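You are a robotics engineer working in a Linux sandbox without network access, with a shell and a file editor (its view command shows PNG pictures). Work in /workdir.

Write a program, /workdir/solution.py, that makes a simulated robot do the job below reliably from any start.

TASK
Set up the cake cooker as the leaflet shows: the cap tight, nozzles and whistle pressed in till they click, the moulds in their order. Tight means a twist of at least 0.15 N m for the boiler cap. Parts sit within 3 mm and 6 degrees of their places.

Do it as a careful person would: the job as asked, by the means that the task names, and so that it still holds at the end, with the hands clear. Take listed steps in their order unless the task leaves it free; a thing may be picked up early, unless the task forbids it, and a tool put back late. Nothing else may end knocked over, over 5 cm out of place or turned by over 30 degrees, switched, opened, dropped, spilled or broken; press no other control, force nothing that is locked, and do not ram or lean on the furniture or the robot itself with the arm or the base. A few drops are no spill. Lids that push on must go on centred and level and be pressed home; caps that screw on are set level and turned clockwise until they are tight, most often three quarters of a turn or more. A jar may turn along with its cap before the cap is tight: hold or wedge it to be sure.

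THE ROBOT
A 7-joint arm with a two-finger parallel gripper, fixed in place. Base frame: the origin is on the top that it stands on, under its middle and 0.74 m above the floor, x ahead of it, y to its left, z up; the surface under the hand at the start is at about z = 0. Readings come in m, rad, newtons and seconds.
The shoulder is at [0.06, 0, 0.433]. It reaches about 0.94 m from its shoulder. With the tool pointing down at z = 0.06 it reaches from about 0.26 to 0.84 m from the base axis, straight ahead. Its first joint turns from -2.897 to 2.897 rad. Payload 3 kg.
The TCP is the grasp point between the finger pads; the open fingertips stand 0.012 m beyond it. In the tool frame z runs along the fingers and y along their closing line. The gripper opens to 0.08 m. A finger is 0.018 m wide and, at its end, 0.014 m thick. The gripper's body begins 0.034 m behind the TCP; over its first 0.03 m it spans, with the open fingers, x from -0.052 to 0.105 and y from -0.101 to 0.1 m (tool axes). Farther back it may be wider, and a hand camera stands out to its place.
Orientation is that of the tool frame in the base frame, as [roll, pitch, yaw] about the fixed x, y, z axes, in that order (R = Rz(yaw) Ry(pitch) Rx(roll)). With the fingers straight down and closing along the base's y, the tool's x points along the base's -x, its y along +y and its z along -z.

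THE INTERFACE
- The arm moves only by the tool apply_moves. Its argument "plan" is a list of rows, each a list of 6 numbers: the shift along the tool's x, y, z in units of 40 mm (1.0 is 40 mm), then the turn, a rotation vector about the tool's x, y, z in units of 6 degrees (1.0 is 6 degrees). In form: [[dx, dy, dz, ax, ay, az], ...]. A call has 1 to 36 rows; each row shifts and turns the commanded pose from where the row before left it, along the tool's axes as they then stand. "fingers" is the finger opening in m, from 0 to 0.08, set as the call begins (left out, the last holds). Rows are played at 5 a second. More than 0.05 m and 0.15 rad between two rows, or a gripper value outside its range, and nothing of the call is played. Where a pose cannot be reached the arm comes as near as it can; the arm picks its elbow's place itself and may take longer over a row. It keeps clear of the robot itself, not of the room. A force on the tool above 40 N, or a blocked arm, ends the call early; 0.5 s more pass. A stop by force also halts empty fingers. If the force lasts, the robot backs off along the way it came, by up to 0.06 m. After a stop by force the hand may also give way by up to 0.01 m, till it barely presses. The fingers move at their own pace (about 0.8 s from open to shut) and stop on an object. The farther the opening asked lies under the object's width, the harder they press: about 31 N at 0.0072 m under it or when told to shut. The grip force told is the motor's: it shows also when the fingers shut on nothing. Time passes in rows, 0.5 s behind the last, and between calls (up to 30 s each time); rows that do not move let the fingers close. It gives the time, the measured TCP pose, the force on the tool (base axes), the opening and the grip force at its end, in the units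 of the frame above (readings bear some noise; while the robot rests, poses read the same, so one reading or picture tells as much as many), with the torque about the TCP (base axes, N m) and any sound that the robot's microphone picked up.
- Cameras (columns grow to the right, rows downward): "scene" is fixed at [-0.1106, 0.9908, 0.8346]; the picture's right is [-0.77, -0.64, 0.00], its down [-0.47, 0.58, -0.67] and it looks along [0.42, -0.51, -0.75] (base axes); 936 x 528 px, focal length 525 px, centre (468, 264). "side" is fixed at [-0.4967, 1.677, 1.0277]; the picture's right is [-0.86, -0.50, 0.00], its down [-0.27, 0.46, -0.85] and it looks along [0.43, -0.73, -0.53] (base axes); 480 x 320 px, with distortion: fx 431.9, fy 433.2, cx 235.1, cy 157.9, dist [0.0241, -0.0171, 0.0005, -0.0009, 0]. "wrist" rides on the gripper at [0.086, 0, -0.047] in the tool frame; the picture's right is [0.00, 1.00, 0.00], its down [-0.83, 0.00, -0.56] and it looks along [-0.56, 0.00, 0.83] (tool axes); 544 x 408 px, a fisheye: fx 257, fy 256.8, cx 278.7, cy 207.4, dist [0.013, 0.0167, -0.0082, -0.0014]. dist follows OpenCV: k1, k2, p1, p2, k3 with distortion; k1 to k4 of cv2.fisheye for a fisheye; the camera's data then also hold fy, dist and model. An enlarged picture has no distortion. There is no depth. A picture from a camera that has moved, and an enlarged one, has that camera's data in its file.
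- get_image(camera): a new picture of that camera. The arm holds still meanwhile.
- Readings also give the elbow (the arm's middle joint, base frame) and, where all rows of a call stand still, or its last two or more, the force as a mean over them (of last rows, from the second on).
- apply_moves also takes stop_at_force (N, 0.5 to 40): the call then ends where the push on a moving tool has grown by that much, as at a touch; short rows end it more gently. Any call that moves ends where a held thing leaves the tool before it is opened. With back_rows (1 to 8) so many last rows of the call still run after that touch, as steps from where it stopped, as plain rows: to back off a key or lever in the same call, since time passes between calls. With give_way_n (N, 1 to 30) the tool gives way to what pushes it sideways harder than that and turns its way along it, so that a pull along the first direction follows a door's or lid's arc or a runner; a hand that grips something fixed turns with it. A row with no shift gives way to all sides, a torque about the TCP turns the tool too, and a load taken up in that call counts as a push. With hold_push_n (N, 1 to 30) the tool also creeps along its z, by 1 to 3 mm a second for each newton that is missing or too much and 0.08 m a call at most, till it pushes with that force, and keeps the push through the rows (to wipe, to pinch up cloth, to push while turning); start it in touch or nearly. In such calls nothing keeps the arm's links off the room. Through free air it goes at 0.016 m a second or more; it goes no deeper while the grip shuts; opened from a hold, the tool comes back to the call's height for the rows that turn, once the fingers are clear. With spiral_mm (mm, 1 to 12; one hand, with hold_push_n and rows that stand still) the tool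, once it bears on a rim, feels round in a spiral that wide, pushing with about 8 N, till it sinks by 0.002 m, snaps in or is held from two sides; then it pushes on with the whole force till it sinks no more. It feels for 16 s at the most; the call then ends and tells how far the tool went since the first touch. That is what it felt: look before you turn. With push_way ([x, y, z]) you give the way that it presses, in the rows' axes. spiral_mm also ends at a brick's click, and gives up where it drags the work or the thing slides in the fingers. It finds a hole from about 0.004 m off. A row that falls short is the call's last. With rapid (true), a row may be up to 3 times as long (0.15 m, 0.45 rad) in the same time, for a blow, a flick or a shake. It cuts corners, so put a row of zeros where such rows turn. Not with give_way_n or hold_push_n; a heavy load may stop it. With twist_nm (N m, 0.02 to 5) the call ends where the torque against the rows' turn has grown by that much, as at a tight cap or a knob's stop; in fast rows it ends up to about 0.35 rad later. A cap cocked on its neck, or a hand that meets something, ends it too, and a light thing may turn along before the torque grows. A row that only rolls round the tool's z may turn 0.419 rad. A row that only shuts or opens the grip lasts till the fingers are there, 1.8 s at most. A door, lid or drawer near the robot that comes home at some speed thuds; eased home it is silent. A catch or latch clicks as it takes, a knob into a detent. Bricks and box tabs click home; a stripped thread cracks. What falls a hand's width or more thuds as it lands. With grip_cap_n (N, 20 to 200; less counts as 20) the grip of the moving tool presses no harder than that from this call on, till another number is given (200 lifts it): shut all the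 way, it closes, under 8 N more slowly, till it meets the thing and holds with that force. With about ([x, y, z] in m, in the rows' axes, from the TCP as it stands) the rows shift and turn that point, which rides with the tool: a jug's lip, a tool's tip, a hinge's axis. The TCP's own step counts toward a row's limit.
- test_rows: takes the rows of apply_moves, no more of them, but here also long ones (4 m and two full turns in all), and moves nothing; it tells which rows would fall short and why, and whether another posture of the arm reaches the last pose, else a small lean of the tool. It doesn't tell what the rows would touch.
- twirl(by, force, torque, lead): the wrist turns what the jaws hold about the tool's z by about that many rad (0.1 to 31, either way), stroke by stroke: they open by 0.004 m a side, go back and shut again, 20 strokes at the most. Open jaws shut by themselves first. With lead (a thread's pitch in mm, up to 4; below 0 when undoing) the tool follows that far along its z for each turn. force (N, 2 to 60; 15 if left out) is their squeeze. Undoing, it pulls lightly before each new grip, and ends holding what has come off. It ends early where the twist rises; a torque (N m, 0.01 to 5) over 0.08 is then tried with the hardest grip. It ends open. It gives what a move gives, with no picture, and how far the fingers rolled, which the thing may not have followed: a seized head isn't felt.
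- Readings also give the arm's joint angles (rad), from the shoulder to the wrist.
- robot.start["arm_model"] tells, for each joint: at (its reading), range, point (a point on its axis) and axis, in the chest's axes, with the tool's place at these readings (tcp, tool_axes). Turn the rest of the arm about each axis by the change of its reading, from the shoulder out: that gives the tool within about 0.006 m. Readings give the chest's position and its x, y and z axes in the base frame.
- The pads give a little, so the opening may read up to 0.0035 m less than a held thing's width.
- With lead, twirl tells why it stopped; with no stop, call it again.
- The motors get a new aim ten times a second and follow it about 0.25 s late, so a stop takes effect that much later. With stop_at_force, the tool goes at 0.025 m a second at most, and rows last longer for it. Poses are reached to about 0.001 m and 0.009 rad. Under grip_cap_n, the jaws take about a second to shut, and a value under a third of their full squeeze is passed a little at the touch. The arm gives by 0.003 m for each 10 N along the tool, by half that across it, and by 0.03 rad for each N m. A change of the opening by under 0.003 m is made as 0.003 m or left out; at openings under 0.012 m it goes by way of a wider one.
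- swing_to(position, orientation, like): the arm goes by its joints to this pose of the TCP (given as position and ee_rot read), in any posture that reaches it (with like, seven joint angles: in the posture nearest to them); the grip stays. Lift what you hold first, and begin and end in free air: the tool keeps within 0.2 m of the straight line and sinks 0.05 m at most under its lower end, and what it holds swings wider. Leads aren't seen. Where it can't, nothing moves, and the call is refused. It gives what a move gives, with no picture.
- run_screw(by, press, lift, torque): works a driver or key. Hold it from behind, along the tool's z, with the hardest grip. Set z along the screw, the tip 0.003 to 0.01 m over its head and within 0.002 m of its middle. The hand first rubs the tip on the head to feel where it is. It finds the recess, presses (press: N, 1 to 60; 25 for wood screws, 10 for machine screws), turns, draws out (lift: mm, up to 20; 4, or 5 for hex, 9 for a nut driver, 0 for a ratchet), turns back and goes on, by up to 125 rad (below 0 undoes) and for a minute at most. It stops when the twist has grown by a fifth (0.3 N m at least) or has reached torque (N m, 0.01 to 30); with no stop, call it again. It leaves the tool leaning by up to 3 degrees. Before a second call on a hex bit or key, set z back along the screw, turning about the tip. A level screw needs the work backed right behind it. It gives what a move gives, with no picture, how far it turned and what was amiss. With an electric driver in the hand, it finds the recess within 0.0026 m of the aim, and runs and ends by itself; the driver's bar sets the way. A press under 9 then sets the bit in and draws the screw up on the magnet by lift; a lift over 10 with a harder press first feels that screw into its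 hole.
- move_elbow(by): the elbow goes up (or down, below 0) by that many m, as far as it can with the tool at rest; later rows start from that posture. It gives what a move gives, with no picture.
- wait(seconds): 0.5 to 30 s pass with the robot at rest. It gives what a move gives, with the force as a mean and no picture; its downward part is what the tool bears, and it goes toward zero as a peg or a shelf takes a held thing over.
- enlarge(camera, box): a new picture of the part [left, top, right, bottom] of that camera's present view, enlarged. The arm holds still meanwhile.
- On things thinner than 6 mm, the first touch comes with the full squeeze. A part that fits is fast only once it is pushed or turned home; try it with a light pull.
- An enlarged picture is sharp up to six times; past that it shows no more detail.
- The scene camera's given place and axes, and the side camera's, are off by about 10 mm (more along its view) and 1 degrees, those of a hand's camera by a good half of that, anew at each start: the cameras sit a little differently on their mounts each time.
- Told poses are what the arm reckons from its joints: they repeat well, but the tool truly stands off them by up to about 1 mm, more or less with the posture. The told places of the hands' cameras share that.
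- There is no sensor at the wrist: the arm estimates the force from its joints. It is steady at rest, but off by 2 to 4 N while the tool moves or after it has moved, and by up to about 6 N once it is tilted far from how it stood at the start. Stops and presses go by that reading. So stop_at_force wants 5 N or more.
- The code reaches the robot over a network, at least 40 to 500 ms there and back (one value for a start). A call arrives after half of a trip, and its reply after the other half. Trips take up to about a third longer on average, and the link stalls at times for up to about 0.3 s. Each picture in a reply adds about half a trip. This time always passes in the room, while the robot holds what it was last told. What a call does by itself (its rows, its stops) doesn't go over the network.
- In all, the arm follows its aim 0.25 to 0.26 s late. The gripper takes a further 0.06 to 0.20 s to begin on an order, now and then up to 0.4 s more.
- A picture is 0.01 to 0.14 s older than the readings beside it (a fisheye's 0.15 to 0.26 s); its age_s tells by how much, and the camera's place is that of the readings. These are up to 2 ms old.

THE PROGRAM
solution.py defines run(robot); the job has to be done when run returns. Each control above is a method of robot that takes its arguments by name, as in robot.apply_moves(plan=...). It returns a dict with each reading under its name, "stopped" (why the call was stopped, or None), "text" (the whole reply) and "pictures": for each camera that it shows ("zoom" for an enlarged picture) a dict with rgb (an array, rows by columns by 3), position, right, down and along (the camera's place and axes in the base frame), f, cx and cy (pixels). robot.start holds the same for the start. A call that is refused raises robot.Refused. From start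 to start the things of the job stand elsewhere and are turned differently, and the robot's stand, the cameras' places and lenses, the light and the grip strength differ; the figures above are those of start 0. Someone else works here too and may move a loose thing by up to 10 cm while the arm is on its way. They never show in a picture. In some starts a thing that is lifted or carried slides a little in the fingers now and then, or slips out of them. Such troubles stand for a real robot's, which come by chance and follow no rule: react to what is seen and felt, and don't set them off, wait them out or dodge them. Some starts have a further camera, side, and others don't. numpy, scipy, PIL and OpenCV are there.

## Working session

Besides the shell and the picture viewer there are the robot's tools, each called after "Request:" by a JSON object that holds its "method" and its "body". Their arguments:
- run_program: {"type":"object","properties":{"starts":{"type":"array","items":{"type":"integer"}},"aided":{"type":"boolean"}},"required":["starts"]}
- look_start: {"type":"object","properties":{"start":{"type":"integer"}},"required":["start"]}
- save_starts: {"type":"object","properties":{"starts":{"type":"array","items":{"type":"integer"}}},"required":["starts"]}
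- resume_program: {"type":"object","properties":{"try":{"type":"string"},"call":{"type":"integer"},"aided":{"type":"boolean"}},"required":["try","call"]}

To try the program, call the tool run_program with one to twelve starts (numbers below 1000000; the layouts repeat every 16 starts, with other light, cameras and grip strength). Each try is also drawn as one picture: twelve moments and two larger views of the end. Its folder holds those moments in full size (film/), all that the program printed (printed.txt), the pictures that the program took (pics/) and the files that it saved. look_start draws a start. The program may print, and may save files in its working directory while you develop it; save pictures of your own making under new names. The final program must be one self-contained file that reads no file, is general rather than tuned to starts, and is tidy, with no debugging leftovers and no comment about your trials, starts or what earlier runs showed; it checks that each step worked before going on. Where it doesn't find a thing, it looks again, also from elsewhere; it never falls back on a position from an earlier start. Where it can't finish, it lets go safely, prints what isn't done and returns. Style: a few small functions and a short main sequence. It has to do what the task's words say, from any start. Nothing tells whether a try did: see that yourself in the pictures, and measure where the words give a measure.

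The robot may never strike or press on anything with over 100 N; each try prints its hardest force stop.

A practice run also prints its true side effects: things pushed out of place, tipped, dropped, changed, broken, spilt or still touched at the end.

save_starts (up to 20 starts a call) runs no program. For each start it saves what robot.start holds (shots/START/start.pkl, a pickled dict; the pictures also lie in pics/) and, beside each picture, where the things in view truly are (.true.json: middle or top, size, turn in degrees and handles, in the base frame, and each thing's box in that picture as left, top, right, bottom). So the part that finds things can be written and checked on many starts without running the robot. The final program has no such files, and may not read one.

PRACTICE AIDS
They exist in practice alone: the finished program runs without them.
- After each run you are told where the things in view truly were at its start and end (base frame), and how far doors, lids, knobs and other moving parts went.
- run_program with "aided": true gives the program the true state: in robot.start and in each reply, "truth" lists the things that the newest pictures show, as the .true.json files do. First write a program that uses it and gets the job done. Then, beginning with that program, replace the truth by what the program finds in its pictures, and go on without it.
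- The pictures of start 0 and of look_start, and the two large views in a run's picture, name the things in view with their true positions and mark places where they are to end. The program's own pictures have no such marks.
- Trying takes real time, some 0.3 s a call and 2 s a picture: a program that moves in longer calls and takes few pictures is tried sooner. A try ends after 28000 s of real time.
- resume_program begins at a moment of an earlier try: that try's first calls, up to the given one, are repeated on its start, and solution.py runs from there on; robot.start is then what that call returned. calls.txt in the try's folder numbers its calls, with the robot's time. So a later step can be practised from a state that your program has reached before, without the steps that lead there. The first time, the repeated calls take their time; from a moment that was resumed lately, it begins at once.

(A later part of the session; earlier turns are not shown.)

```bash
cd /workdir && cat src/f_table.py src/g_task.py
```

```text
# ---------------------------------------------------------------- keeping track of the table

class Table:
    """What is known of the things on the table, and the looking that keeps it up to date."""

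    def __init__(self, arm):
        self.arm, self.lens = arm, Lens()
        self.furnishings, self.loose, self.hints, self.guesses = {}, [], [], []
        self.mounted, self.fastened, self.cap_turns = {}, set(), 0.0
        self.held = self.plan = None

    @property
    def boiler(self):
        """The boiler together with the parts that are on it."""
        return Thing("boiler", Group(BOILER.members + list(self.mounted.values()), BOILER.paint),
                     self.furnishings["boiler"].pose)

    def things(self, but=None):
        fixed = [self.boiler if kind == "boiler" else thing for kind, thing in self.furnishings.items() if kind != but]
        return fixed + [part for part in self.loose if part is not but]

    def screens(self, but=None):
        """The things that may hide others."""
        return [thing for thing in self.things(but) if thing.kind not in ("board", "tray")]

    def missing(self):
        return lacking([step.kind for step in STEPS if step not in self.mounted], self.loose)

    def undone(self):
        return [step for step in STEPS if step not in (self.fastened if step.fastening else self.mounted)]

    def due(self):
        """The steps that may come next: those that the leaflet shows in the same panel as the first one undone."""
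        undone = self.undone()
        return [step for step in undone if step.panel == undone[0].panel]

    def goal(self, step):
        return Pose(self.furnishings["boiler"].pose.out(np.r_[step.place, step.height] * MM), np.eye(3))

    def mount(self, step, pose):
        self.mounted[step] = Thing(step.kind, SHAPES[step.kind], self.furnishings["boiler"].pose.inverse() @ pose)

    def look(self, point, radius):
        return View(self.arm.picture(point, radius), self.lens, self.arm.opening)

    def way_to(self, pose):
        return Terrain(self.things()).route(self.arm.pose, pose, self.arm.opening, self.held, self.arm.spin)

    def travel(self, pose):
        way = self.way_to(pose)
        for leg in (way[:1], way[1:-1], way[-1:]):
            if np.linalg.norm(leg[-1].p - self.arm.pose.p) > 2 * MM or len(leg) > 1:
                self.arm.move(*leg, step=0.03 if self.held else 0.045)

    def views_of(self, target, distance, spins):
        """Pictures of the place about target, from those of several sides that the arm reaches."""
        views, terrain = [], Terrain(self.things())
        for spin in sorted(spins, reverse=bool(self.arm.spin > MID_SPIN)):
            pose = viewpoint(target, distance, spin)
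            pose = pose.shifted(max(0.03 - terrain.headroom(pose.out(hand_points(80)), 24), 0) * UP)
            if self.arm.reaches(self.way_to(pose)):
                self.travel(pose)
                views.append(self.look(target, 0.6 * distance))
        return views

    def sweep(self, radius, bearings):
        """Pictures from high up, which need no knowledge of the table."""
        views = []
        self.arm.move(self.arm.pose.shifted(max(0.4 - self.arm.pose.p[2], 0) * UP), fingers=0.08)
        for bearing in bearings:
            target = SHOULDER * [1, 1, 0] + radius * heading(bearing)
            self.arm.swing(viewpoint(target, 0.52, 30))
            self.arm.play([STILL])
            views.append(self.look(target + 0.05 * heading(bearing), 0.35))
        return views

    def find_again(self, kind, views):
        screens = self.screens(kind)
        thing = find_furnishing(kind, views, screens)
        log(kind, thing.pose.p.round(4), np.degrees(np.arctan2(thing.pose.R[1, 0], thing.pose.R[0, 0])).round(1), round(belief(thing, views, screens, 0.3), 2))
        if belief(thing, views, screens, 0.3) > (0.45 if kind == "leaflet" else 0.3):
            self.furnishings[kind] = thing

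    def first_look(self):
        """Finds the large things, learns how the camera sits, and then finds the parts."""
        views = []
        for radius, bearings in SWEEPS:
            views += self.sweep(radius, bearings)
            self.lens.balance(views)
            for reaches in ((25, 15, 8, 4, 3, 2), (8, 4, 2, 1.5)):
                calibrate([find_furnishing("boiler", views)], views, reaches)
            for kind in FURNISHINGS:
                self.find_again(kind, views)
            if len(self.furnishings) == len(FURNISHINGS):
                break
        else:
            raise Lost(f"can't find the {lacking(list(FURNISHINGS), self.furnishings.values())[0]}")
        for kind, distance, spins in (("tray", 0.33, (-170, -20)), ("board", 0.32, (-170, -50, 70)),
                                      ("boiler", 0.26, (-170, -80, 10, 90))):
            views += self.views_of(self.furnishings[kind].middle * [1, 1, 1.5], distance, spins)
        boiler, board = calibrate([self.furnishings["boiler"], self.furnishings["board"]], views, (5, 3, 2, 1.5, 1, 1))
        self.furnishings.update(boiler=boiler, board=board)
        for kind in ("leaflet", "tray"):
            self.furnishings[kind] = fit(self.furnishings[kind], views, self.screens(kind), ON_TABLE, (8, 4, 2))
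        log('lens', (self.lens.offset.p / MM).round(1), np.degrees(Rotation.from_matrix(self.lens.offset.R).as_rotvec()).round(2), boiler.pose.p.round(4))
        self.take_stock(views)

    def take_stock(self, views, aim=None):
        """Forgets the parts that the pictures don't bear out, and looks in them for those that are missing.

        A doubtful find counts only where the pictures were aimed; elsewhere it is a hint where to look next.
        """
        save('stock', self, views)
        gone = [part for part in self.loose if refuted(part, views, self.screens(part))]
        for part in gone: log('refuted', part.kind, part.middle.round(3))
        self.loose, self.hints = [part for part in self.loose if part not in gone], []
        for score, part in find_parts(self.missing(), views, self.things()):
            aimed_at = aim is not None and np.linalg.norm((part.middle - aim)[:2]) < 0.05
            log('found', part.kind, part.middle.round(4), round(part.tilt), round(score, 2), aimed_at)
            if score > (0.42 if aimed_at else SURE):
                self.loose.append(part)
            else:
                self.hints.append(part.middle)
                self.guesses.append((score, part))
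        self.hints += [part.middle for part in gone]
        if self.missing(): log('LACKING', self.missing())

    def look_about(self, place):
        """Looks at a place from several sides, and brings all that is known of it up to date."""
        log('look about', place.round(3))
        self.arm.fingers(0.08)
        aim = place * [1, 1, 0] + (floor_under(place, self.things()) + 0.02) * UP
        views = self.views_of(aim, 0.28, (-170, -50, 70))
        if not views:
            return
        if exposure(self.boiler, views, self.screens("boiler")) > 1.2:
            self.track_boiler(views, (10, 5, 3, 2, 1))
        for kind, thing in self.furnishings.items():
            if refuted(self.boiler if kind == "boiler" else thing, views, self.screens(kind), 0.25):
                self.find_again(kind, views)
        for step in [step for step in self.mounted if step not in self.fastened]:
            if not (step is CAP and self.cap_turns):
                self.verify(step, views)
        self.take_stock(views, aim)

    def search(self):
        """Looks from place to place till no part is missing; with no place left, falls back on its best guesses."""
        sweeps, visited = list(SWEEPS), []
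        spare = [self.furnishings[kind].middle for kind in ("boiler", "board", "tray")]
        while self.missing():
            hints = [hint for hint in self.hints if all(np.linalg.norm(hint - other) > 0.04 for other in visited)]
            if hints and len(visited) < 8:
                visited.append(hints[0])
                self.look_about(hints[0])
            elif sweeps and (len(sweeps) == len(SWEEPS) or not spare):
                self.take_stock(self.sweep(*sweeps.pop(0)))
            elif spare:
                self.look_about(spare.pop(0))
            else:
                break
        for score, part in sorted(self.guesses, key=lambda guess: -guess[0]):
            if score > 0.38 and part.kind in self.missing() and not any(overlap(part, other) for other in self.loose):
                self.loose.append(part)
        self.guesses = []

    def verify(self, step, views):
        """Takes a part off the list of mounted ones if the pictures show that it isn't in its place."""
        kept = self.mounted.pop(step)
        part, screens = kept.at(self.goal(step)), self.screens()
        seen = fit(part, views, screens, HELD, (4, 2, 1.5, 1, 1))
        log('verify', step.kind, ((seen.pose.p - part.pose.p) / MM).round(1), round(seen.tilt, 1), round(belief(seen, views, screens), 2), round(exposure(part, views, screens), 2))
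        if belief(seen, views, screens) > 0.5 and exposure(part, views, screens) > 0.5 and not in_place(seen, part.pose):
            self.loose.append(seen)
        elif not refuted(seen, views, screens):
            self.mounted[step] = kept

    def track_boiler(self, views, reaches, held=()):
        """Brings the boiler's place up to date; tells whether it is still about where it was."""
        screens = self.screens("boiler") + list(held)
        boiler = fit(self.boiler, views, screens, ON_TABLE, reaches)
        log('boiler', ((boiler.pose.p - self.boiler.pose.p) / MM).round(2), round(belief(boiler, views, screens, 0.01), 2))
        if belief(boiler, views, screens, 0.01) < 0.28:
            return False
        self.furnishings["boiler"] = self.furnishings["boiler"].at(boiler.pose)
        return True

    def examine(self, part, screens, slack):
        """The part as a close picture shows it, or None if it isn't about there."""
        view = self.look(part.middle, part.shape.reach + 0.025)
        fits = [fit(part, [view], screens, slack, (15, 6, 3, 2, 1.5, 1, 0.7, 0.7)[first:]) for first in (3, 1, 0)]
        seen = max(fits, key=lambda thing: belief(thing, [view], screens))
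        save('examine', self, [view], part, seen, screens)
        log('examine', part.kind, ((seen.middle - part.middle) / MM).round(2), 'tilt', round(part.tilt, 1), round(seen.tilt, 1), 'belief', round(belief(seen, [view], screens), 2))
        return seen if belief(seen, [view], screens) > 0.35 else None


SWEEPS = [(0.44, np.linspace(1.4, -1.2, 6)), (0.56, np.linspace(-1.8, 1.8, 8))]


def exposure(thing, views, screens):
    """In how many whole pictures thing shows, all told."""
    return sum(sketch(thing, view, screens)[3] ** 2 for view in views)


def refuted(thing, views, screens, least=0.35):
    return (exposure(thing, views, screens) > 0.6
            and belief(fit(thing, views, screens, LEVEL, (3, 2)), views, screens) < least)


def in_place(part, goal):
    return np.linalg.norm(part.pose.p - goal.p) < 3 * MM and part.tilt < 5


# ---------------------------------------------------------------- handling the parts

def carried(tool, start, end):
    """The tool pose that goes with a part from one pose to another, without turning about the part's axis."""
    spin = Rotation.align_vectors(end.axis, start.axis)[0].as_matrix()
    return Pose(end.p + spin @ (tool.p - start.p), spin @ tool.R)


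def make_room(table, part, goal):
    """A neighbour that keeps the hand from part, and the plan for setting it aside."""
    for other in table.loose:
        rest = [thing for thing in table.things(part) if thing is not other]
        in_the_way = 0 < np.linalg.norm(other.middle - part.middle) < 0.15 and (
            plan_direct(table.arm, part, goal, rest) or plan_aside(table.arm, part, goal, rest))
        if in_the_way and (plan := plan_aside(table.arm, other, goal, table.things(other))):
            return other, plan
    table.loose.remove(part)
    raise Trouble(f"no grip on the {part.kind} fits", part.middle)


def choose(table):
    """A step that is due, a part and a plan: into its place if that can be, else aside, else making room for it."""
    stuck, awkward = [], []
    for step in table.due():
        goal = table.goal(step)
        parts = sorted((part for part in table.loose if part.kind == step.kind),
                       key=lambda part: np.linalg.norm(part.middle - goal.p))
        for planner, part in itertools.product((plan_direct, plan_aside), parts):
            plan = planner(table.arm, part, goal, table.things(part))
            if plan and (not plan.aside or plan.cost < 6):
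                return step, part, plan
            (awkward if plan else stuck).append((step, part, plan))
    if awkward:
        return min(awkward, key=lambda choice: choice[2].cost)
    if not stuck:
        raise Lost(f"can't find a {table.due()[0].kind}")
    step, part, _ = stuck[0]
    return step, *make_room(table, part, table.goal(step))


def approach(table):
    """Brings the open hand over a part and looks at it closely; gives the step, the part and the plan for it."""
    for _ in range(3):
        step, part, plan = choose(table)
        table.arm.fingers(plan.opening)
        table.travel(backed_off(plan.take).shifted(0.04 * UP))
        seen = table.examine(part, table.screens(part), RESTING if 5 < part.tilt < 175 else LEVEL)
        table.loose.remove(part)
        if seen is None:
            break
        table.loose.append(seen)
        take = carried(plan.take, part.pose, seen.pose)
        if np.linalg.norm(take.p - plan.take.p) < 4 * MM and angle_between(take.axis, plan.take.axis) < 6:
            if table.arm.reaches([backed_off(take), take]):
                return step, seen, plan._replace(take=take)
    raise Trouble(f"the {part.kind} isn't where it was", part.middle)


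def check_grip(arm, width):
    if not -4 * MM < arm.opening - width < 2.5 * MM:
        raise Trouble("the part isn't in the fingers as it should be")


def reach_down(arm, pose):
    """Slides the open fingers over a part, ready to stop at a touch."""
    arm.move(backed_off(pose))
    arm.settle(backed_off(pose))
    if arm.feel(pose, force=8) and np.linalg.norm(arm.pose.p - pose.p) > 3 * MM:
        raise Trouble("the hand meets something")
    arm.settle(pose)


def pick_up(table, part, plan):
    """Grips a part and lifts it a little. For setting it aside, any hold on it will do."""
    arm = table.arm
    reach_down(arm, plan.take)
    arm.fingers(0)
    table.loose.remove(part)
    width = max(arm.opening, 10 * MM) if plan.aside else plan.width
    check_grip(arm, width)
    table.held, table.plan = plan.held, plan
    arm.play(rows_along([arm.pose, arm.pose.shifted(0.03 * UP)], 0.01))
    check_grip(arm, width)


def let_go(table):
    arm = table.arm
    arm.fingers(arm.opening + PLAY)
    table.held = None
    arm.move(backed_off(arm.pose), backed_off(arm.pose).shifted(0.035 * UP))


def put_down(table, pose):
    """Lowers the held part till it bears, about at that tool pose, and lets go of it."""
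    table.travel(pose.shifted(0.035 * UP))
    if table.arm.feel(pose.shifted(-6 * MM * UP), force=6, step=3 * MM):
        table.arm.move(table.arm.pose.shifted(MM * UP))
    let_go(table)


def line_up(table, step):
    """Looks at the held part and the boiler; gives the tool pose that has the part in its place."""
    arm = table.arm
    check_grip(arm, table.plan.width)
    seen = table.examine(table.held.at(arm.pose @ table.held.pose), [], HELD)
    if seen is None:
        raise Trouble(f"can't see how the {step.kind} sits in the fingers")
    table.held = seen.at(arm.pose.inverse() @ seen.pose)
    view = table.look(table.furnishings["boiler"].pose.out(np.r_[step.place, SOCKET_TOP] * MM), 0.1)
    save('boiler', table, [view], table.boiler, table.boiler, [seen])
    if not table.track_boiler([view], (6, 3, 2, 1.5, 1, 1), [seen]):
        raise Trouble("the boiler isn't where it was", table.boiler.middle)
    return carried(arm.pose, seen.pose, table.goal(step))


def can_place(table, step, home):
    """Whether the hand has room and reach to set its part down at this tool pose."""
    give, terrain = table.plan.give, Terrain(table.things(), table.goal(step).p)
    as_planned = np.linalg.norm(home.p - give.p) < 5 * MM and angle_between(home.axis, give.axis) < 5
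    return ((as_planned or terrain.crowding(home, table.arm.opening + PLAY) < np.inf)
            and table.arm.reaches([home.shifted(0.03 * UP), home]))


def other_side(table, step):
    """Another tool pose from which the part, held as it now is, goes into its place."""
    goal, arm = table.goal(step), table.arm
    for _, give in hand_poses([goal], table.held.pose.inverse(), Terrain(table.things(), goal.p), arm.opening + PLAY):
        if arm.reaches(table.way_to(give.shifted(0.05 * UP)) + leeway(give)):
            log('other side', polar(give).round(2))
            return give
    raise Trouble(f"the {step.kind} has slid too far in the fingers")


def lower_into_place(arm, step, home):
    """Lowers the held part till it bears, and presses it in if it is to click; tells whether it is home."""
    depth = step.depth * MM
    arm.settle(home.shifted((depth + 4 * MM) * UP))
    arm.sounds = ""
    bears = arm.feel(home.shifted(-6 * MM * UP), force=7, step=2 * MM)
    log('lowered', bears, ((arm.pose.p - home.p) / MM).round(1))
    if step.fastening != "click":
        return bears and arm.pose.p[2] - home.p[2] < 3.5 * MM
    for force in (25, 33):
        if not arm.sounds and arm.pose.p[2] - home.p[2] < depth + 2 * MM:
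            arm.feel(Pose(np.r_[arm.pose.p[:2], home.p[2] - 0.012], home.R), force=force, step=1.5 * MM)
            log('pressed', ((arm.pose.p - home.p) / MM).round(1), arm.sounds)
    return bool(arm.sounds) and arm.pose.p[2] - home.p[2] < 3.5 * MM


def put_in_place(table, step):
    """Sets the held part into its place, lets go, and looks whether it sits well."""
    arm, hover, part = table.arm, (step.depth + 16) * MM * UP, table.held
    nudges = itertools.chain([0 * UP], itertools.cycle(1.5 * MM * heading(np.radians([0, 180, 90, 270]))))
    table.travel(table.plan.give.shifted(hover + 0.025 * UP))
    for _ in range(9):
        home = line_up(table, step)
        if not can_place(table, step, home):
            table.plan = table.plan._replace(give=other_side(table, step))
            table.travel(table.plan.give.shifted(hover + 0.025 * UP))
        elif np.linalg.norm(home.p + hover - arm.pose.p) > 5 * MM:
            arm.move(home.shifted(hover))
        elif lower_into_place(arm, step, home.shifted(next(nudges))):
            break
        else:
            arm.move(home.shifted(hover))
    else:
        raise Trouble(f"the {step.kind} doesn't go into its place")
    let_go(table)
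    seen = table.examine(part.at(table.goal(step)), table.screens(), HELD)
    table.mount(step, table.goal(step))
    if step.fastening == "click":
        table.fastened.add(step)
    if seen is None or not in_place(seen, table.goal(step)):
        raise Trouble(f"the {step.kind} doesn't seem to sit well")


def turn_cap(table, stroke, gently):
    """Grips the cap, turns it through the poses and lets it go again.

    Gives the twist that fell away as the fingers opened, and whether a rising twist has cut the turn short.
    """
    arm, width = table.arm, HOLDS["cap"][0] * MM
    arm.fingers(0)
    check_grip(arm, width)
    start = arm.pose
    if gently:
        stopped = arm.play(rows_along([start, *stroke], sweep=0.03) + [STILL] * 4)
    else:
        stopped = arm.play(rows_along([start, *stroke], sweep=0.1), twist_nm=TIGHT_TWIST)
    twist = arm.reply["torque"][2]
    table.cap_turns += Rotation.from_matrix(start.R.T @ arm.pose.R).magnitude() / (2 * np.pi)
    arm.fingers(width + PLAY)
    log('stroke', gently, stopped, round(table.cap_turns, 2), round(twist - arm.reply["torque"][2], 2), arm.reply['grip_force'], arm.sounds)
    return twist - arm.reply["torque"][2], stopped


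def tighten(table):
    """Turns the cap down by quarter turns; where it resists, goes on by a few degrees and measures the twist."""
    arm, ring = table.arm, plan_stroke(table.arm, table.goal(CAP), table.things())

    def sunk(pose, further=0.0):
        return pose.shifted(-min((table.cap_turns + further) * THREAD_PITCH, THREAD_LENGTH) * UP)

    arm.fingers(HOLDS["cap"][0] * MM + PLAY)
    table.travel(backed_off(ring[0]))
    reach_down(arm, sunk(ring[0]))
    resists = False
    for _ in range(20):
        if resists:
            twists = (turn_cap(table, [sunk(pose)], gently=True)[0] for pose in ring[1:5])
            if any(twist > TIGHT_TWIST for twist in twists):
                table.mount(CAP, sunk(table.goal(CAP)))
                table.fastened.add(CAP)
                return let_go(table)
        stroke = [sunk(pose, i * STROKE_STEP / 360) for i, pose in enumerate(ring[1:], 1)]
        resists = not resists and (turn_cap(table, stroke, gently=False)[1] or table.cap_turns > 2.2)
        reached = np.argmin([angle_between(pose.R[:, 1], arm.pose.R[:, 1]) for pose in ring])
        arm.move(*[sunk(pose) for pose in ring[reached::-1]])
        arm.settle(sunk(ring[0]))
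    raise Trouble("the cap doesn't get tight")


def take_next_step(table):
    if CAP in table.mounted and CAP not in table.fastened:
        return tighten(table)
    step, part, plan = approach(table)
    pick_up(table, part, plan)
    if plan.aside:
        put_down(table, plan.give)
        raise Trouble(f"the {part.kind} had to be set aside first")
    put_in_place(table, step)


def free_hand(table):
    """Puts back what is still in the fingers, and lifts the hand clear."""
    arm = table.arm
    arm.play([STILL] * 2)
    if table.held and arm.opening > 5 * MM:
        arm.untwist()
        take = table.plan.take
        put_down(table, carried(take, take @ table.held.pose, take @ table.plan.held.pose))
    elif table.held or arm.pose.p[2] < 0.25:
        with contextlib.suppress(Trouble):
            let_go(table)
    arm.untwist()


def assemble(table):
    """Works through the steps, and looks again after every setback and at the end."""
    doubt, setbacks = None, collections.Counter()
    table.search()
    while doubt is not None or table.undone():
        try:
            if doubt is not None:
                free_hand(table)
                table.look_about(doubt)
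                table.search()
                doubt = None
            else:
                log('STEP', table.undone()[0].kind, 't', table.arm.reply['t'], 'cpu', round(time.process_time()))
                take_next_step(table)
                doubt = None if table.undone() else table.boiler.middle
        except Trouble as trouble:
            log('TROUBLE', trouble, table.arm.pose.p.round(3), 't', table.arm.reply['t'])
            setbacks[len(table.undone())] += 1
            if max(setbacks.values()) > 12 or isinstance(trouble, Lost):
                raise
            doubt = table.arm.pose.p if trouble.place is None else trouble.place


def run(robot):
    table = Table(Arm(robot))
    try:
        table.first_look()
        assemble(table)
    except Trouble as trouble:
        print(f"Gave up: {trouble}. Not done:", ", ".join(step.kind for step in table.undone()))
        with contextlib.suppress(Trouble):
            free_hand(table)
    else:
        print("The cake cooker is set up.")
```

```bash
cd /workdir && cat src/a_geometry.py src/b_shapes.py
```

```text
"""Sets up the cake cooker as its leaflet shows.

Every part is a solid of revolution. The hand camera finds the parts by fitting their outlines
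to its pictures; a small model of hand, arm and table picks grips that touch nothing else.
Lengths are in metres, but the tables of sizes are in millimetres.
"""
import collections
import contextlib
import functools
import itertools

import cv2
import numpy as np
from scipy.spatial.transform import Rotation

MM = 0.001
UP = np.array([0.0, 0.0, 1.0])


class Trouble(Exception):
    """A step did not work out; place is where to look for the reason, if that is not under the hand."""

    def __init__(self, message, place=None):
        super().__init__(message)
        self.place = place


class Lost(Trouble):
    """A part is nowhere to be seen."""


# ---------------------------------------------------------------- geometry

def unit(v):
    return v / np.maximum(np.linalg.norm(v, axis=-1, keepdims=True), 1e-12)


def turn(vector):
    return Rotation.from_rotvec(vector).as_matrix()


def heading(yaw):
    return np.stack([np.cos(yaw), np.sin(yaw), np.zeros_like(yaw)], -1)


def angle_between(a, b):
    return np.degrees(np.arccos(np.clip(np.sum(a * b, -1), -1, 1)))


def frame_about(axis, toward):
    """Axes (as columns) with z along axis and x as near to toward as can be."""
    y = unit(np.cross(axis, toward + np.array([1e-7, 2e-7, 3e-7])))
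    return np.stack([np.cross(y, axis), y, axis + 0 * y], -1)


class Pose:
    """A place and a set of axes (the columns of R)."""

    def __init__(self, p, R):
        self.p, self.R = np.array(p, float), np.array(R, float)

    def __matmul__(self, other):
        return Pose(self.out(other.p), self.R @ other.R)

    def inverse(self):
        return Pose(-self.p @ self.R, self.R.T)

    def out(self, points):
        return points @ self.R.T + self.p

    def into(self, points):
        return (points - self.p) @ self.R

    def shifted(self, by):
        return Pose(self.p + by, self.R)

    @property
    def axis(self):
        return self.R[:, 2]


class Box:
    """A block between two corners (mm)."""

    def __init__(self, low, high):
        self.low, self.high = np.minimum(low, high) * MM, np.maximum(low, high) * MM
        self.middle = (self.low + self.high) / 2
        self.reach = np.linalg.norm(self.high - self.middle)

    def distance(self, points):
        d = np.abs(points - self.middle) - (self.high - self.middle)
        return np.linalg.norm(np.maximum(d, 0), axis=-1) + np.minimum(d.max(-1), 0)

    def hides(self, points, eye):
        ray = eye - points + 1e-9
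        a, b = (self.low - points) / ray, (self.high - points) / ray
        enter, leave = np.minimum(a, b).max(-1), np.maximum(a, b).min(-1)
        return (leave > np.maximum(enter, MM / np.linalg.norm(ray, axis=-1))) & (enter < 1)

    def skin(self, step):
        """Points spread over the faces."""
        ticks = [np.linspace(a, b, int((b - a) / step) + 2) for a, b in zip(self.low, self.high)]
        faces = [[t[[0, -1]] if i == across else t for i, t in enumerate(ticks)] for across in range(3)]
        return np.vstack([np.stack(np.meshgrid(*face), -1).reshape(-1, 3) for face in faces])

    def outline(self, eye):
        """Points on the rim of the top face, and the rim's direction there."""
        (x0, y0, _), (x1, y1, z) = self.low, self.high
        corners = np.array([[x0, y0, z], [x1, y0, z], [x1, y1, z], [x0, y1, z]])
        sides = np.roll(corners, -1, 0) - corners
        share = np.linspace(0.06, 0.94, 20)[:, None, None]
        return (corners + share * sides).reshape(-1, 3), np.tile(unit(sides), (20, 1))


class Lathe:
    """A solid of revolution about z, from its (radius, height) profile in mm.

    rings are the circles that show as edges; paint tells the colour of some circles on its skin.
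    """
    CELL = 0.25 * MM
    BORDER = 0.06

    def __init__(self, profile, rings, paint=()):
        self.profile, self.rings = np.array(profile) * MM, np.array(rings) * MM
        self.paint = [(r * MM, h * MM, colour) for r, h, colour in paint]
        self.radius, self.height = self.profile.max(0)
        self.middle = UP * self.height / 2
        self.reach = np.hypot(self.radius, self.height / 2)
        size = (np.array([self.height + 2 * self.BORDER, self.radius + self.BORDER]) / self.CELL)
        solid = np.zeros(size.astype(int), np.uint8)
        corners = np.round((self.profile + [0, self.BORDER]) / self.CELL).astype(np.int32)
        cv2.fillPoly(solid, [corners], 1)
        outside, inside = (cv2.distanceTransform(m, cv2.DIST_L2, 0) for m in (1 - solid, solid))
        self.field = (outside - np.maximum(inside - 1, 0)) * self.CELL

    def distance(self, points):
        row = ((points[..., 2] + self.BORDER) / self.CELL + 0.5).astype(int)
        column = (np.hypot(points[..., 0], points[..., 1]) / self.CELL + 0.5).astype(int)
        return self.field[row.clip(0, self.field.shape[0] - 1), column.clip(0, self.field.shape[1] - 1)]

    def hides(self, points, eye):
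        ray = unit(eye - points)
        nearest = np.sum((self.middle - points) * ray, -1, keepdims=True)
        steps = np.maximum(nearest + np.arange(-self.reach, self.reach, MM), 0)
        return (self.distance(points[:, None] + ray[:, None] * steps[..., None]) < -0.2 * MM).any(1)

    def skin(self, step):
        stretches = [np.linspace(a, b, int(np.linalg.norm(b - a) / step) + 2)
                     for a, b in zip(self.profile, self.profile[1:])]
        return np.vstack([circle(r, h, step)[0] for r, h in np.vstack(stretches)])

    def outline(self, eye):
        """The points on edges and flanks that show from eye, and the edges' directions there."""
        lines = [circle(r, h, 3 * MM) for r, h in self.rings]
        lines += [line for a, b in zip(self.profile, self.profile[1:]) for line in flanks(a, b, eye)]
        points, ways = (np.vstack(column) for column in zip(*lines))
        shown = ~self.hides(points, eye)
        return points[shown], ways[shown]

    def patches(self, eye):
        """The painted points that show from eye, and their colours."""
        circles = [circle(r, h, 8 * MM)[0] for r, h, _ in self.paint]
        colours = np.repeat([colour for _, _, colour in self.paint], [len(c) for c in circles])
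        points = np.vstack(circles)
        facing = self.distance(points + 2 * MM * unit(eye - points)) - self.distance(points) > 0.7 * MM
        shown = facing & ~self.hides(points, eye)
        return points[shown], colours[shown]


def circle(radius, height, step):
    around = np.linspace(0, 2 * np.pi, max(8, int(2 * np.pi * radius / step)), endpoint=False)
    return radius * heading(around) + height * UP, heading(around + np.pi / 2)


def flanks(start, end, eye):
    """The two lines along which a rising stretch of a profile turns away from eye."""
    (r0, h0), (dr, dh) = start, end - start
    if dh < 4 * MM:
        return []
    cosine = (r0 + dr / dh * (eye[2] - h0)) / max(np.hypot(eye[0], eye[1]), 1e-6)
    if abs(cosine) > 0.95:
        return []
    share = np.linspace(0.1, 0.9, max(2, int(dh * np.sqrt(1 - eye[2] ** 2 / (eye @ eye)) / (3 * MM))))[:, None]
    lines = []
    for side in (-1, 1):
        out = heading(np.arctan2(eye[1], eye[0]) + side * np.arccos(cosine))
        way = dr * out + dh * UP
        lines.append((r0 * out + h0 * UP + share * way, np.tile(unit(way), (len(share), 1))))
    return lines


class Thing:
    """A shape at a pose."""

    def __init__(self, kind, shape, pose):
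        self.kind, self.shape, self.pose = kind, shape, pose

    def at(self, pose):
        return Thing(self.kind, self.shape, pose)

    @property
    def middle(self):
        return self.pose.out(self.shape.middle)

    @property
    def tilt(self):
        return angle_between(self.pose.axis, UP)

    def distance(self, points):
        return self.shape.distance(self.pose.into(points))

    def skin(self, step):
        return self.pose.out(self.shape.skin(step))

    def hides(self, points, eye):
        ray = unit(eye - points)
        near = np.linalg.norm(np.cross(self.middle - points, ray), axis=-1) < self.shape.reach
        if near.any():
            near[near] = self.shape.hides(self.pose.into(points[near]), self.pose.into(eye))
        return near

    def outline(self, eye):
        points, ways = self.shape.outline(self.pose.into(eye))
        return self.pose.out(points), ways @ self.pose.R.T


class Group:
    """Things that make one rigid shape; paint is a list of (points in mm, colour)."""

    def __init__(self, members, paint=()):
        self.members, self.paint = list(members), paint
        self.middle = self.members[0].middle
        self.reach = max(np.linalg.norm(m.middle - self.middle) + m.shape.reach for m in self.members)

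    def distance(self, points):
        return np.min([m.distance(points) for m in self.members], 0)

    def skin(self, step):
        return np.vstack([m.skin(step) for m in self.members])

    def hides(self, points, eye):
        return np.any([m.hides(points, eye) for m in self.members], 0)

    def outline(self, eye):
        points, ways = (np.vstack(column) for column in zip(*(m.outline(eye) for m in self.members)))
        shown = ~self.hides(points + MM * unit(eye - points), eye)
        return points[shown], ways[shown]

    def patches(self, eye):
        return (np.vstack([points for points, _ in self.paint]) * MM,
                np.repeat([colour for _, colour in self.paint], [len(points) for points, _ in self.paint]))


# ---------------------------------------------------------------- what the things look like

RED, GREEN, PINK, YELLOW, BRASS, GLARE, WOOD, BROWN, DARK, GREY, ORANGE, PINE = (1 << bit for bit in range(12))
TINTED = RED | GREEN | PINK | YELLOW | BRASS | WOOD | BROWN | ORANGE | PINE


def mould(colour, band):
    return Lathe([(0, 18), (15, 18), (15, 0), (20, 0), (20, 68), (15, 68), (15, 66), (0, 66)],
                 [(19.9, 0), (20.2, 16), (20.2, 42), (19.9, 68), (15, 68)],
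                 [(4, 66, colour), (10, 66, colour), (20.3, 22, band), (20.3, 36, band), (20, 55, WOOD)])


def socket(outer, inner, chamfer, height, floor):
    mouth = [(inner + chamfer, height), (inner, height - chamfer)][:2 if chamfer else 1]
    return Lathe([(0, 0), (outer, 0), (outer, height), *mouth, (inner, floor), (0, floor)],
                 [(outer, 0), (outer, height), *mouth])


SHAPES = {
    "cap": Lathe([(0, 15), (15.5, 15), (15.5, 0), (18.8, 0), (18.8, 17), (17.6, 18), (0, 18)],
                 [(15.5, 0), (18.8, 0), (18.8, 17), (17.6, 18)],
                 [(6, 18, RED), (13, 18, RED), (18.8, 9, RED | BROWN), (8, 15, RED | BROWN)]),
    "pusher": Lathe([(0, 0), (4.5, 0), (5.5, 1), (5.5, 70), (11, 70), (13, 72), (13, 82), (11, 84), (0, 84)],
                    [(5.5, 0.5), (12.9, 72), (12.9, 82), (11, 84)],
                    [(5.5, h, BROWN) for h in (10, 25, 40, 55)] + [(13, 77, BROWN), (6, 84, BROWN)]),
    "whistle": Lathe([(0, 0), (5, 0), (6, 1), (6, 18), (9, 18), (9, 100), (0, 100)],
                     [(9, 18), (9.3, 70), (9.3, 88), (9, 100), (5.5, 100.3)],
                     [(9.3, 76, RED), (9.3, 79, RED), (9.3, 82, RED), (9, 45, WOOD), (2, 100.3, DARK | GREY)]),
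    "nozzle": Lathe([(0, 0), (5, 0), (6, 1), (6, 12), (21.7, 12), (21.7, 15), (14.1, 15), (14.1, 28),
                     (12.1, 30), (0, 30)],
                    [(6, 1), (21.7, 12), (21.7, 15), (14.1, 15), (14.1, 28), (12.1, 30), (3, 30.3)],
                    [(r, h, BRASS | GLARE) for r, h in ((18, 15), (14.1, 22), (8, 30), (14, 12))]),
    "lid": Lathe([(0, 13), (22, 13), (22, 0), (23.8, 0), (23.8, 14), (7.5, 24), (7.5, 35.5), (6, 37), (0, 37)],
                 [(23.8, 0), (23.8, 14), (7.5, 24), (7.5, 35.5)],
                 [(19, 17, GREY), (12, 21.3, GREY), (7.5, 30, DARK), (3, 37, DARK | GREY), (10, 13, GREY | DARK)]),
    "green mould": mould(GREEN, GREEN),
    "pink mould": mould(PINK, PINK),
    "yellow mould": mould(YELLOW, YELLOW | BRASS),
}

# For each part: its telling colours, where on its axis they show (standing, toppled),
# and the tilts (degrees) at which the part can come to rest, the likelier ones first.
MARKS = {
    "cap": ([RED], 16, 9, [(0, 180), (20, 90, 160)]),
    "whistle": ([RED], 79, 79, [(0,), (90,)]),
    "pusher": ([BROWN], 80, 77, [(0,), (84, 180)]),
    "nozzle": ([BRASS, BRASS | GLARE], 20, 16, [(0, 35), (20, 50, 120, 180)]),
    "green mould": ([GREEN], 66, 29, [(0,), (90, 180)]),
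    "pink mould": ([PINK], 66, 29, [(0,), (90, 180)]),
    "yellow mould": ([YELLOW], 66, 29, [(0,), (90, 180)]),
    "lid": ([GREY | DARK], 20, 16, [(0,), (15, 90, 128)]),
}

MOULDS = ["green mould", "pink mould", "yellow mould"]

# For each part: its width between the fingers, and how far down its axis the fingertips may go.
HOLDS = {"cap": (36.8, 3), "whistle": (18, 72), "pusher": (26, 66), "nozzle": (28.2, 16.5), "lid": (15, 25.5),
         **dict.fromkeys(MOULDS, (40, 44))}

# For turning a part over: its width, between which heights it has that, and the tilts to set it down at, best first.
WAISTS = {"cap": (36.8, (0, 17), (0, 25, 90, 100)), "whistle": (18, (18, 100), (90,)), "pusher": (11, (1, 70), (84,)),
          "nozzle": (43.4, (12, 15), (35, 55, 120)), "lid": (47.6, (0, 14), (0, 20, 40, 128)),
          **dict.fromkeys(MOULDS, (40, (0, 68), (0, 90)))}


def member(shape, x=0, y=0, z=0, R=np.eye(3)):
    return Thing("member", shape, Pose(np.array([x, y, z]) * MM, R))


def spread(xs, ys, z):
    return np.array([(x, y, z) for x in xs for y in ys], float)


def around(x, y, z):
    """Points just outside a rectangle."""
    return np.vstack([spread([-x, x], [-0.6 * y, 0, 0.6 * y], z), spread([-0.6 * x, 0, 0.6 * x], [-y, y], z)])


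# The boiler's x runs from left to right as the leaflet shows it, its y to the back.
BOILER_TOP, SOCKET_TOP = 85, 99
NECK, PUSHER_SOCKET, WHISTLE_SOCKET = (80, 44), (-5, 46), (-85, 46)
NOZZLE_SOCKETS = [(-75, -32), (0, -32), (75, -32)]
BOILER = Group([member(Box((-116.7, -71.6, 0), (116.7, 71.6, BOILER_TOP - 1.3))),
                member(socket(13.9, 10.6, 0, 14, 1), *NECK, BOILER_TOP)]
               + [member(socket(11, 6.4, 1.5, 14, 1), *at, BOILER_TOP)
                  for at in [PUSHER_SOCKET, WHISTLE_SOCKET, *NOZZLE_SOCKETS]],
               [(spread([-105, -40, 40, 105], [-60, 5, 62], BOILER_TOP), GREY),
                (around(140, 95, BOILER_TOP), TINTED)])

BOARD = Group([member(Box((-140, -150, 0), (140, 150, 9)))]
              + [member(socket(9.7, 6.5, 1, 16, 0), *at, 9)
                 for at in [(-80, -85), (0, -85), (80, -85), (0, 85), (-80, 85)]],
              [(spread([-120, -40, 40, 120], [-130, 0, 130], 9), PINE), (around(160, 170, 9), ~PINE)])

TRAY = Group([member(Box((-139, -149, 0), (139, 149, 4)))],
             [(spread([-120, -40, 40, 120], [-130, 0, 130], 4), ORANGE), (around(160, 170, 4), ~ORANGE)])

# The leaflet's face leans back from its foot; on the face, x runs to the right and y upwards.
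FACE = Pose([0, 0, 0.0055], turn([np.radians(60), 0, 0]))


def printed(*places):
    return FACE.out(np.array([(x, y, 0) for x, y in places]) * MM) / MM


LEAFLET = Group([Thing("member", Box((-210, 0, -3), (210, 300, 0)), FACE),
                 member(Box((-210, 30, 0), (210, 193, 3))), member(Box((-100, 110, 0), (100, 150, 200)))],
                [(printed(*itertools.product((-190, -100, 0, 100, 190), (12, 120))), GREY),
                 (printed((22, 51), (58, 41), (-178, 187), (-142, 177)), GREEN), (printed((-53, 207), (-21, 258)), RED),
                 (spread([-190, -95, 0, 95, 190], [-20], 0), TINTED), (spread([-235, 235], [10], 0), TINTED)])

FURNISHINGS = {"boiler": BOILER, "leaflet": LEAFLET, "board": BOARD, "tray": TRAY}

ROBOT_STAND = member(Box((-195, -150, 0), (160, 222, 100)))

# The leaflet's steps, by its panels. Each part has its place on the boiler, the height to which its foot is
# lowered (mm), how far it slides down to there, and how it is fastened.
Step = collections.namedtuple("Step", "panel kind place height depth fastening")
CAP = Step(2, "cap", NECK, 93, 6, "thread")
STEPS = [CAP,
         Step(3, "whistle", WHISTLE_SOCKET, 85, 14, "click"),
         Step(3, "pusher", PUSHER_SOCKET, 85, 14, None),
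         *(Step(4, "nozzle", place, 87, 12, "click") for place in NOZZLE_SOCKETS),
         *(Step(5, kind, place, 102, 15, None) for kind, place in zip(MOULDS, NOZZLE_SOCKETS)),
         *(Step(6, "lid", place, 157, 13, None) for place in NOZZLE_SOCKETS)]
THREAD_PITCH, THREAD_LENGTH, TIGHT_TWIST = 3 * MM, 6 * MM, 0.25

# The hand, its camera and its flange, in the tool's frame.
HAND_BODY = Box((-21, -103, -34), (21, 103, -70))
HAND = [HAND_BODY, Box((-30, -103, -70), (30, 103, -125)), Box((-53, -18, -44), (-26, 18, -83)),
        member(Box((-14, -17, -14), (14, 17, 14)), 96, 0, -71, turn([0, -0.6, 0])),
        member(Box((-32, -8, -6), (32, 8, 6)), 58, 0, -86, turn([0, -0.42, 0])),
        Box((-46, -90, -108), (46, 90, -160)), Box((-48, -48, -160), (48, 48, -280))]

# The wrist joint lies behind the tool and to one side; its housing's middle line swings round with the elbow.
WRIST_BACK, WRIST_JOINT, WRIST_RADIUS = 0.207, np.array([0.088, 0, 0]), 0.058
WRIST_SPINE = np.vstack([turn(np.radians([-15, 15, 45])[:, None] * UP) @ (WRIST_JOINT + [0, y, 0]) for y in (0, 0.075)])


@functools.cache
def finger_boxes(opening_mm):
    half, steps = opening_mm / 2, [(12, -8, 9, 14), (-8, -20, 10, 21), (-20, -34, 10.5, 26)]
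    return [Box((-wide, side * half, z0), (wide, side * (half + thick), z1))
            for side in (-1, 1) for z0, z1, wide, thick in steps]
```

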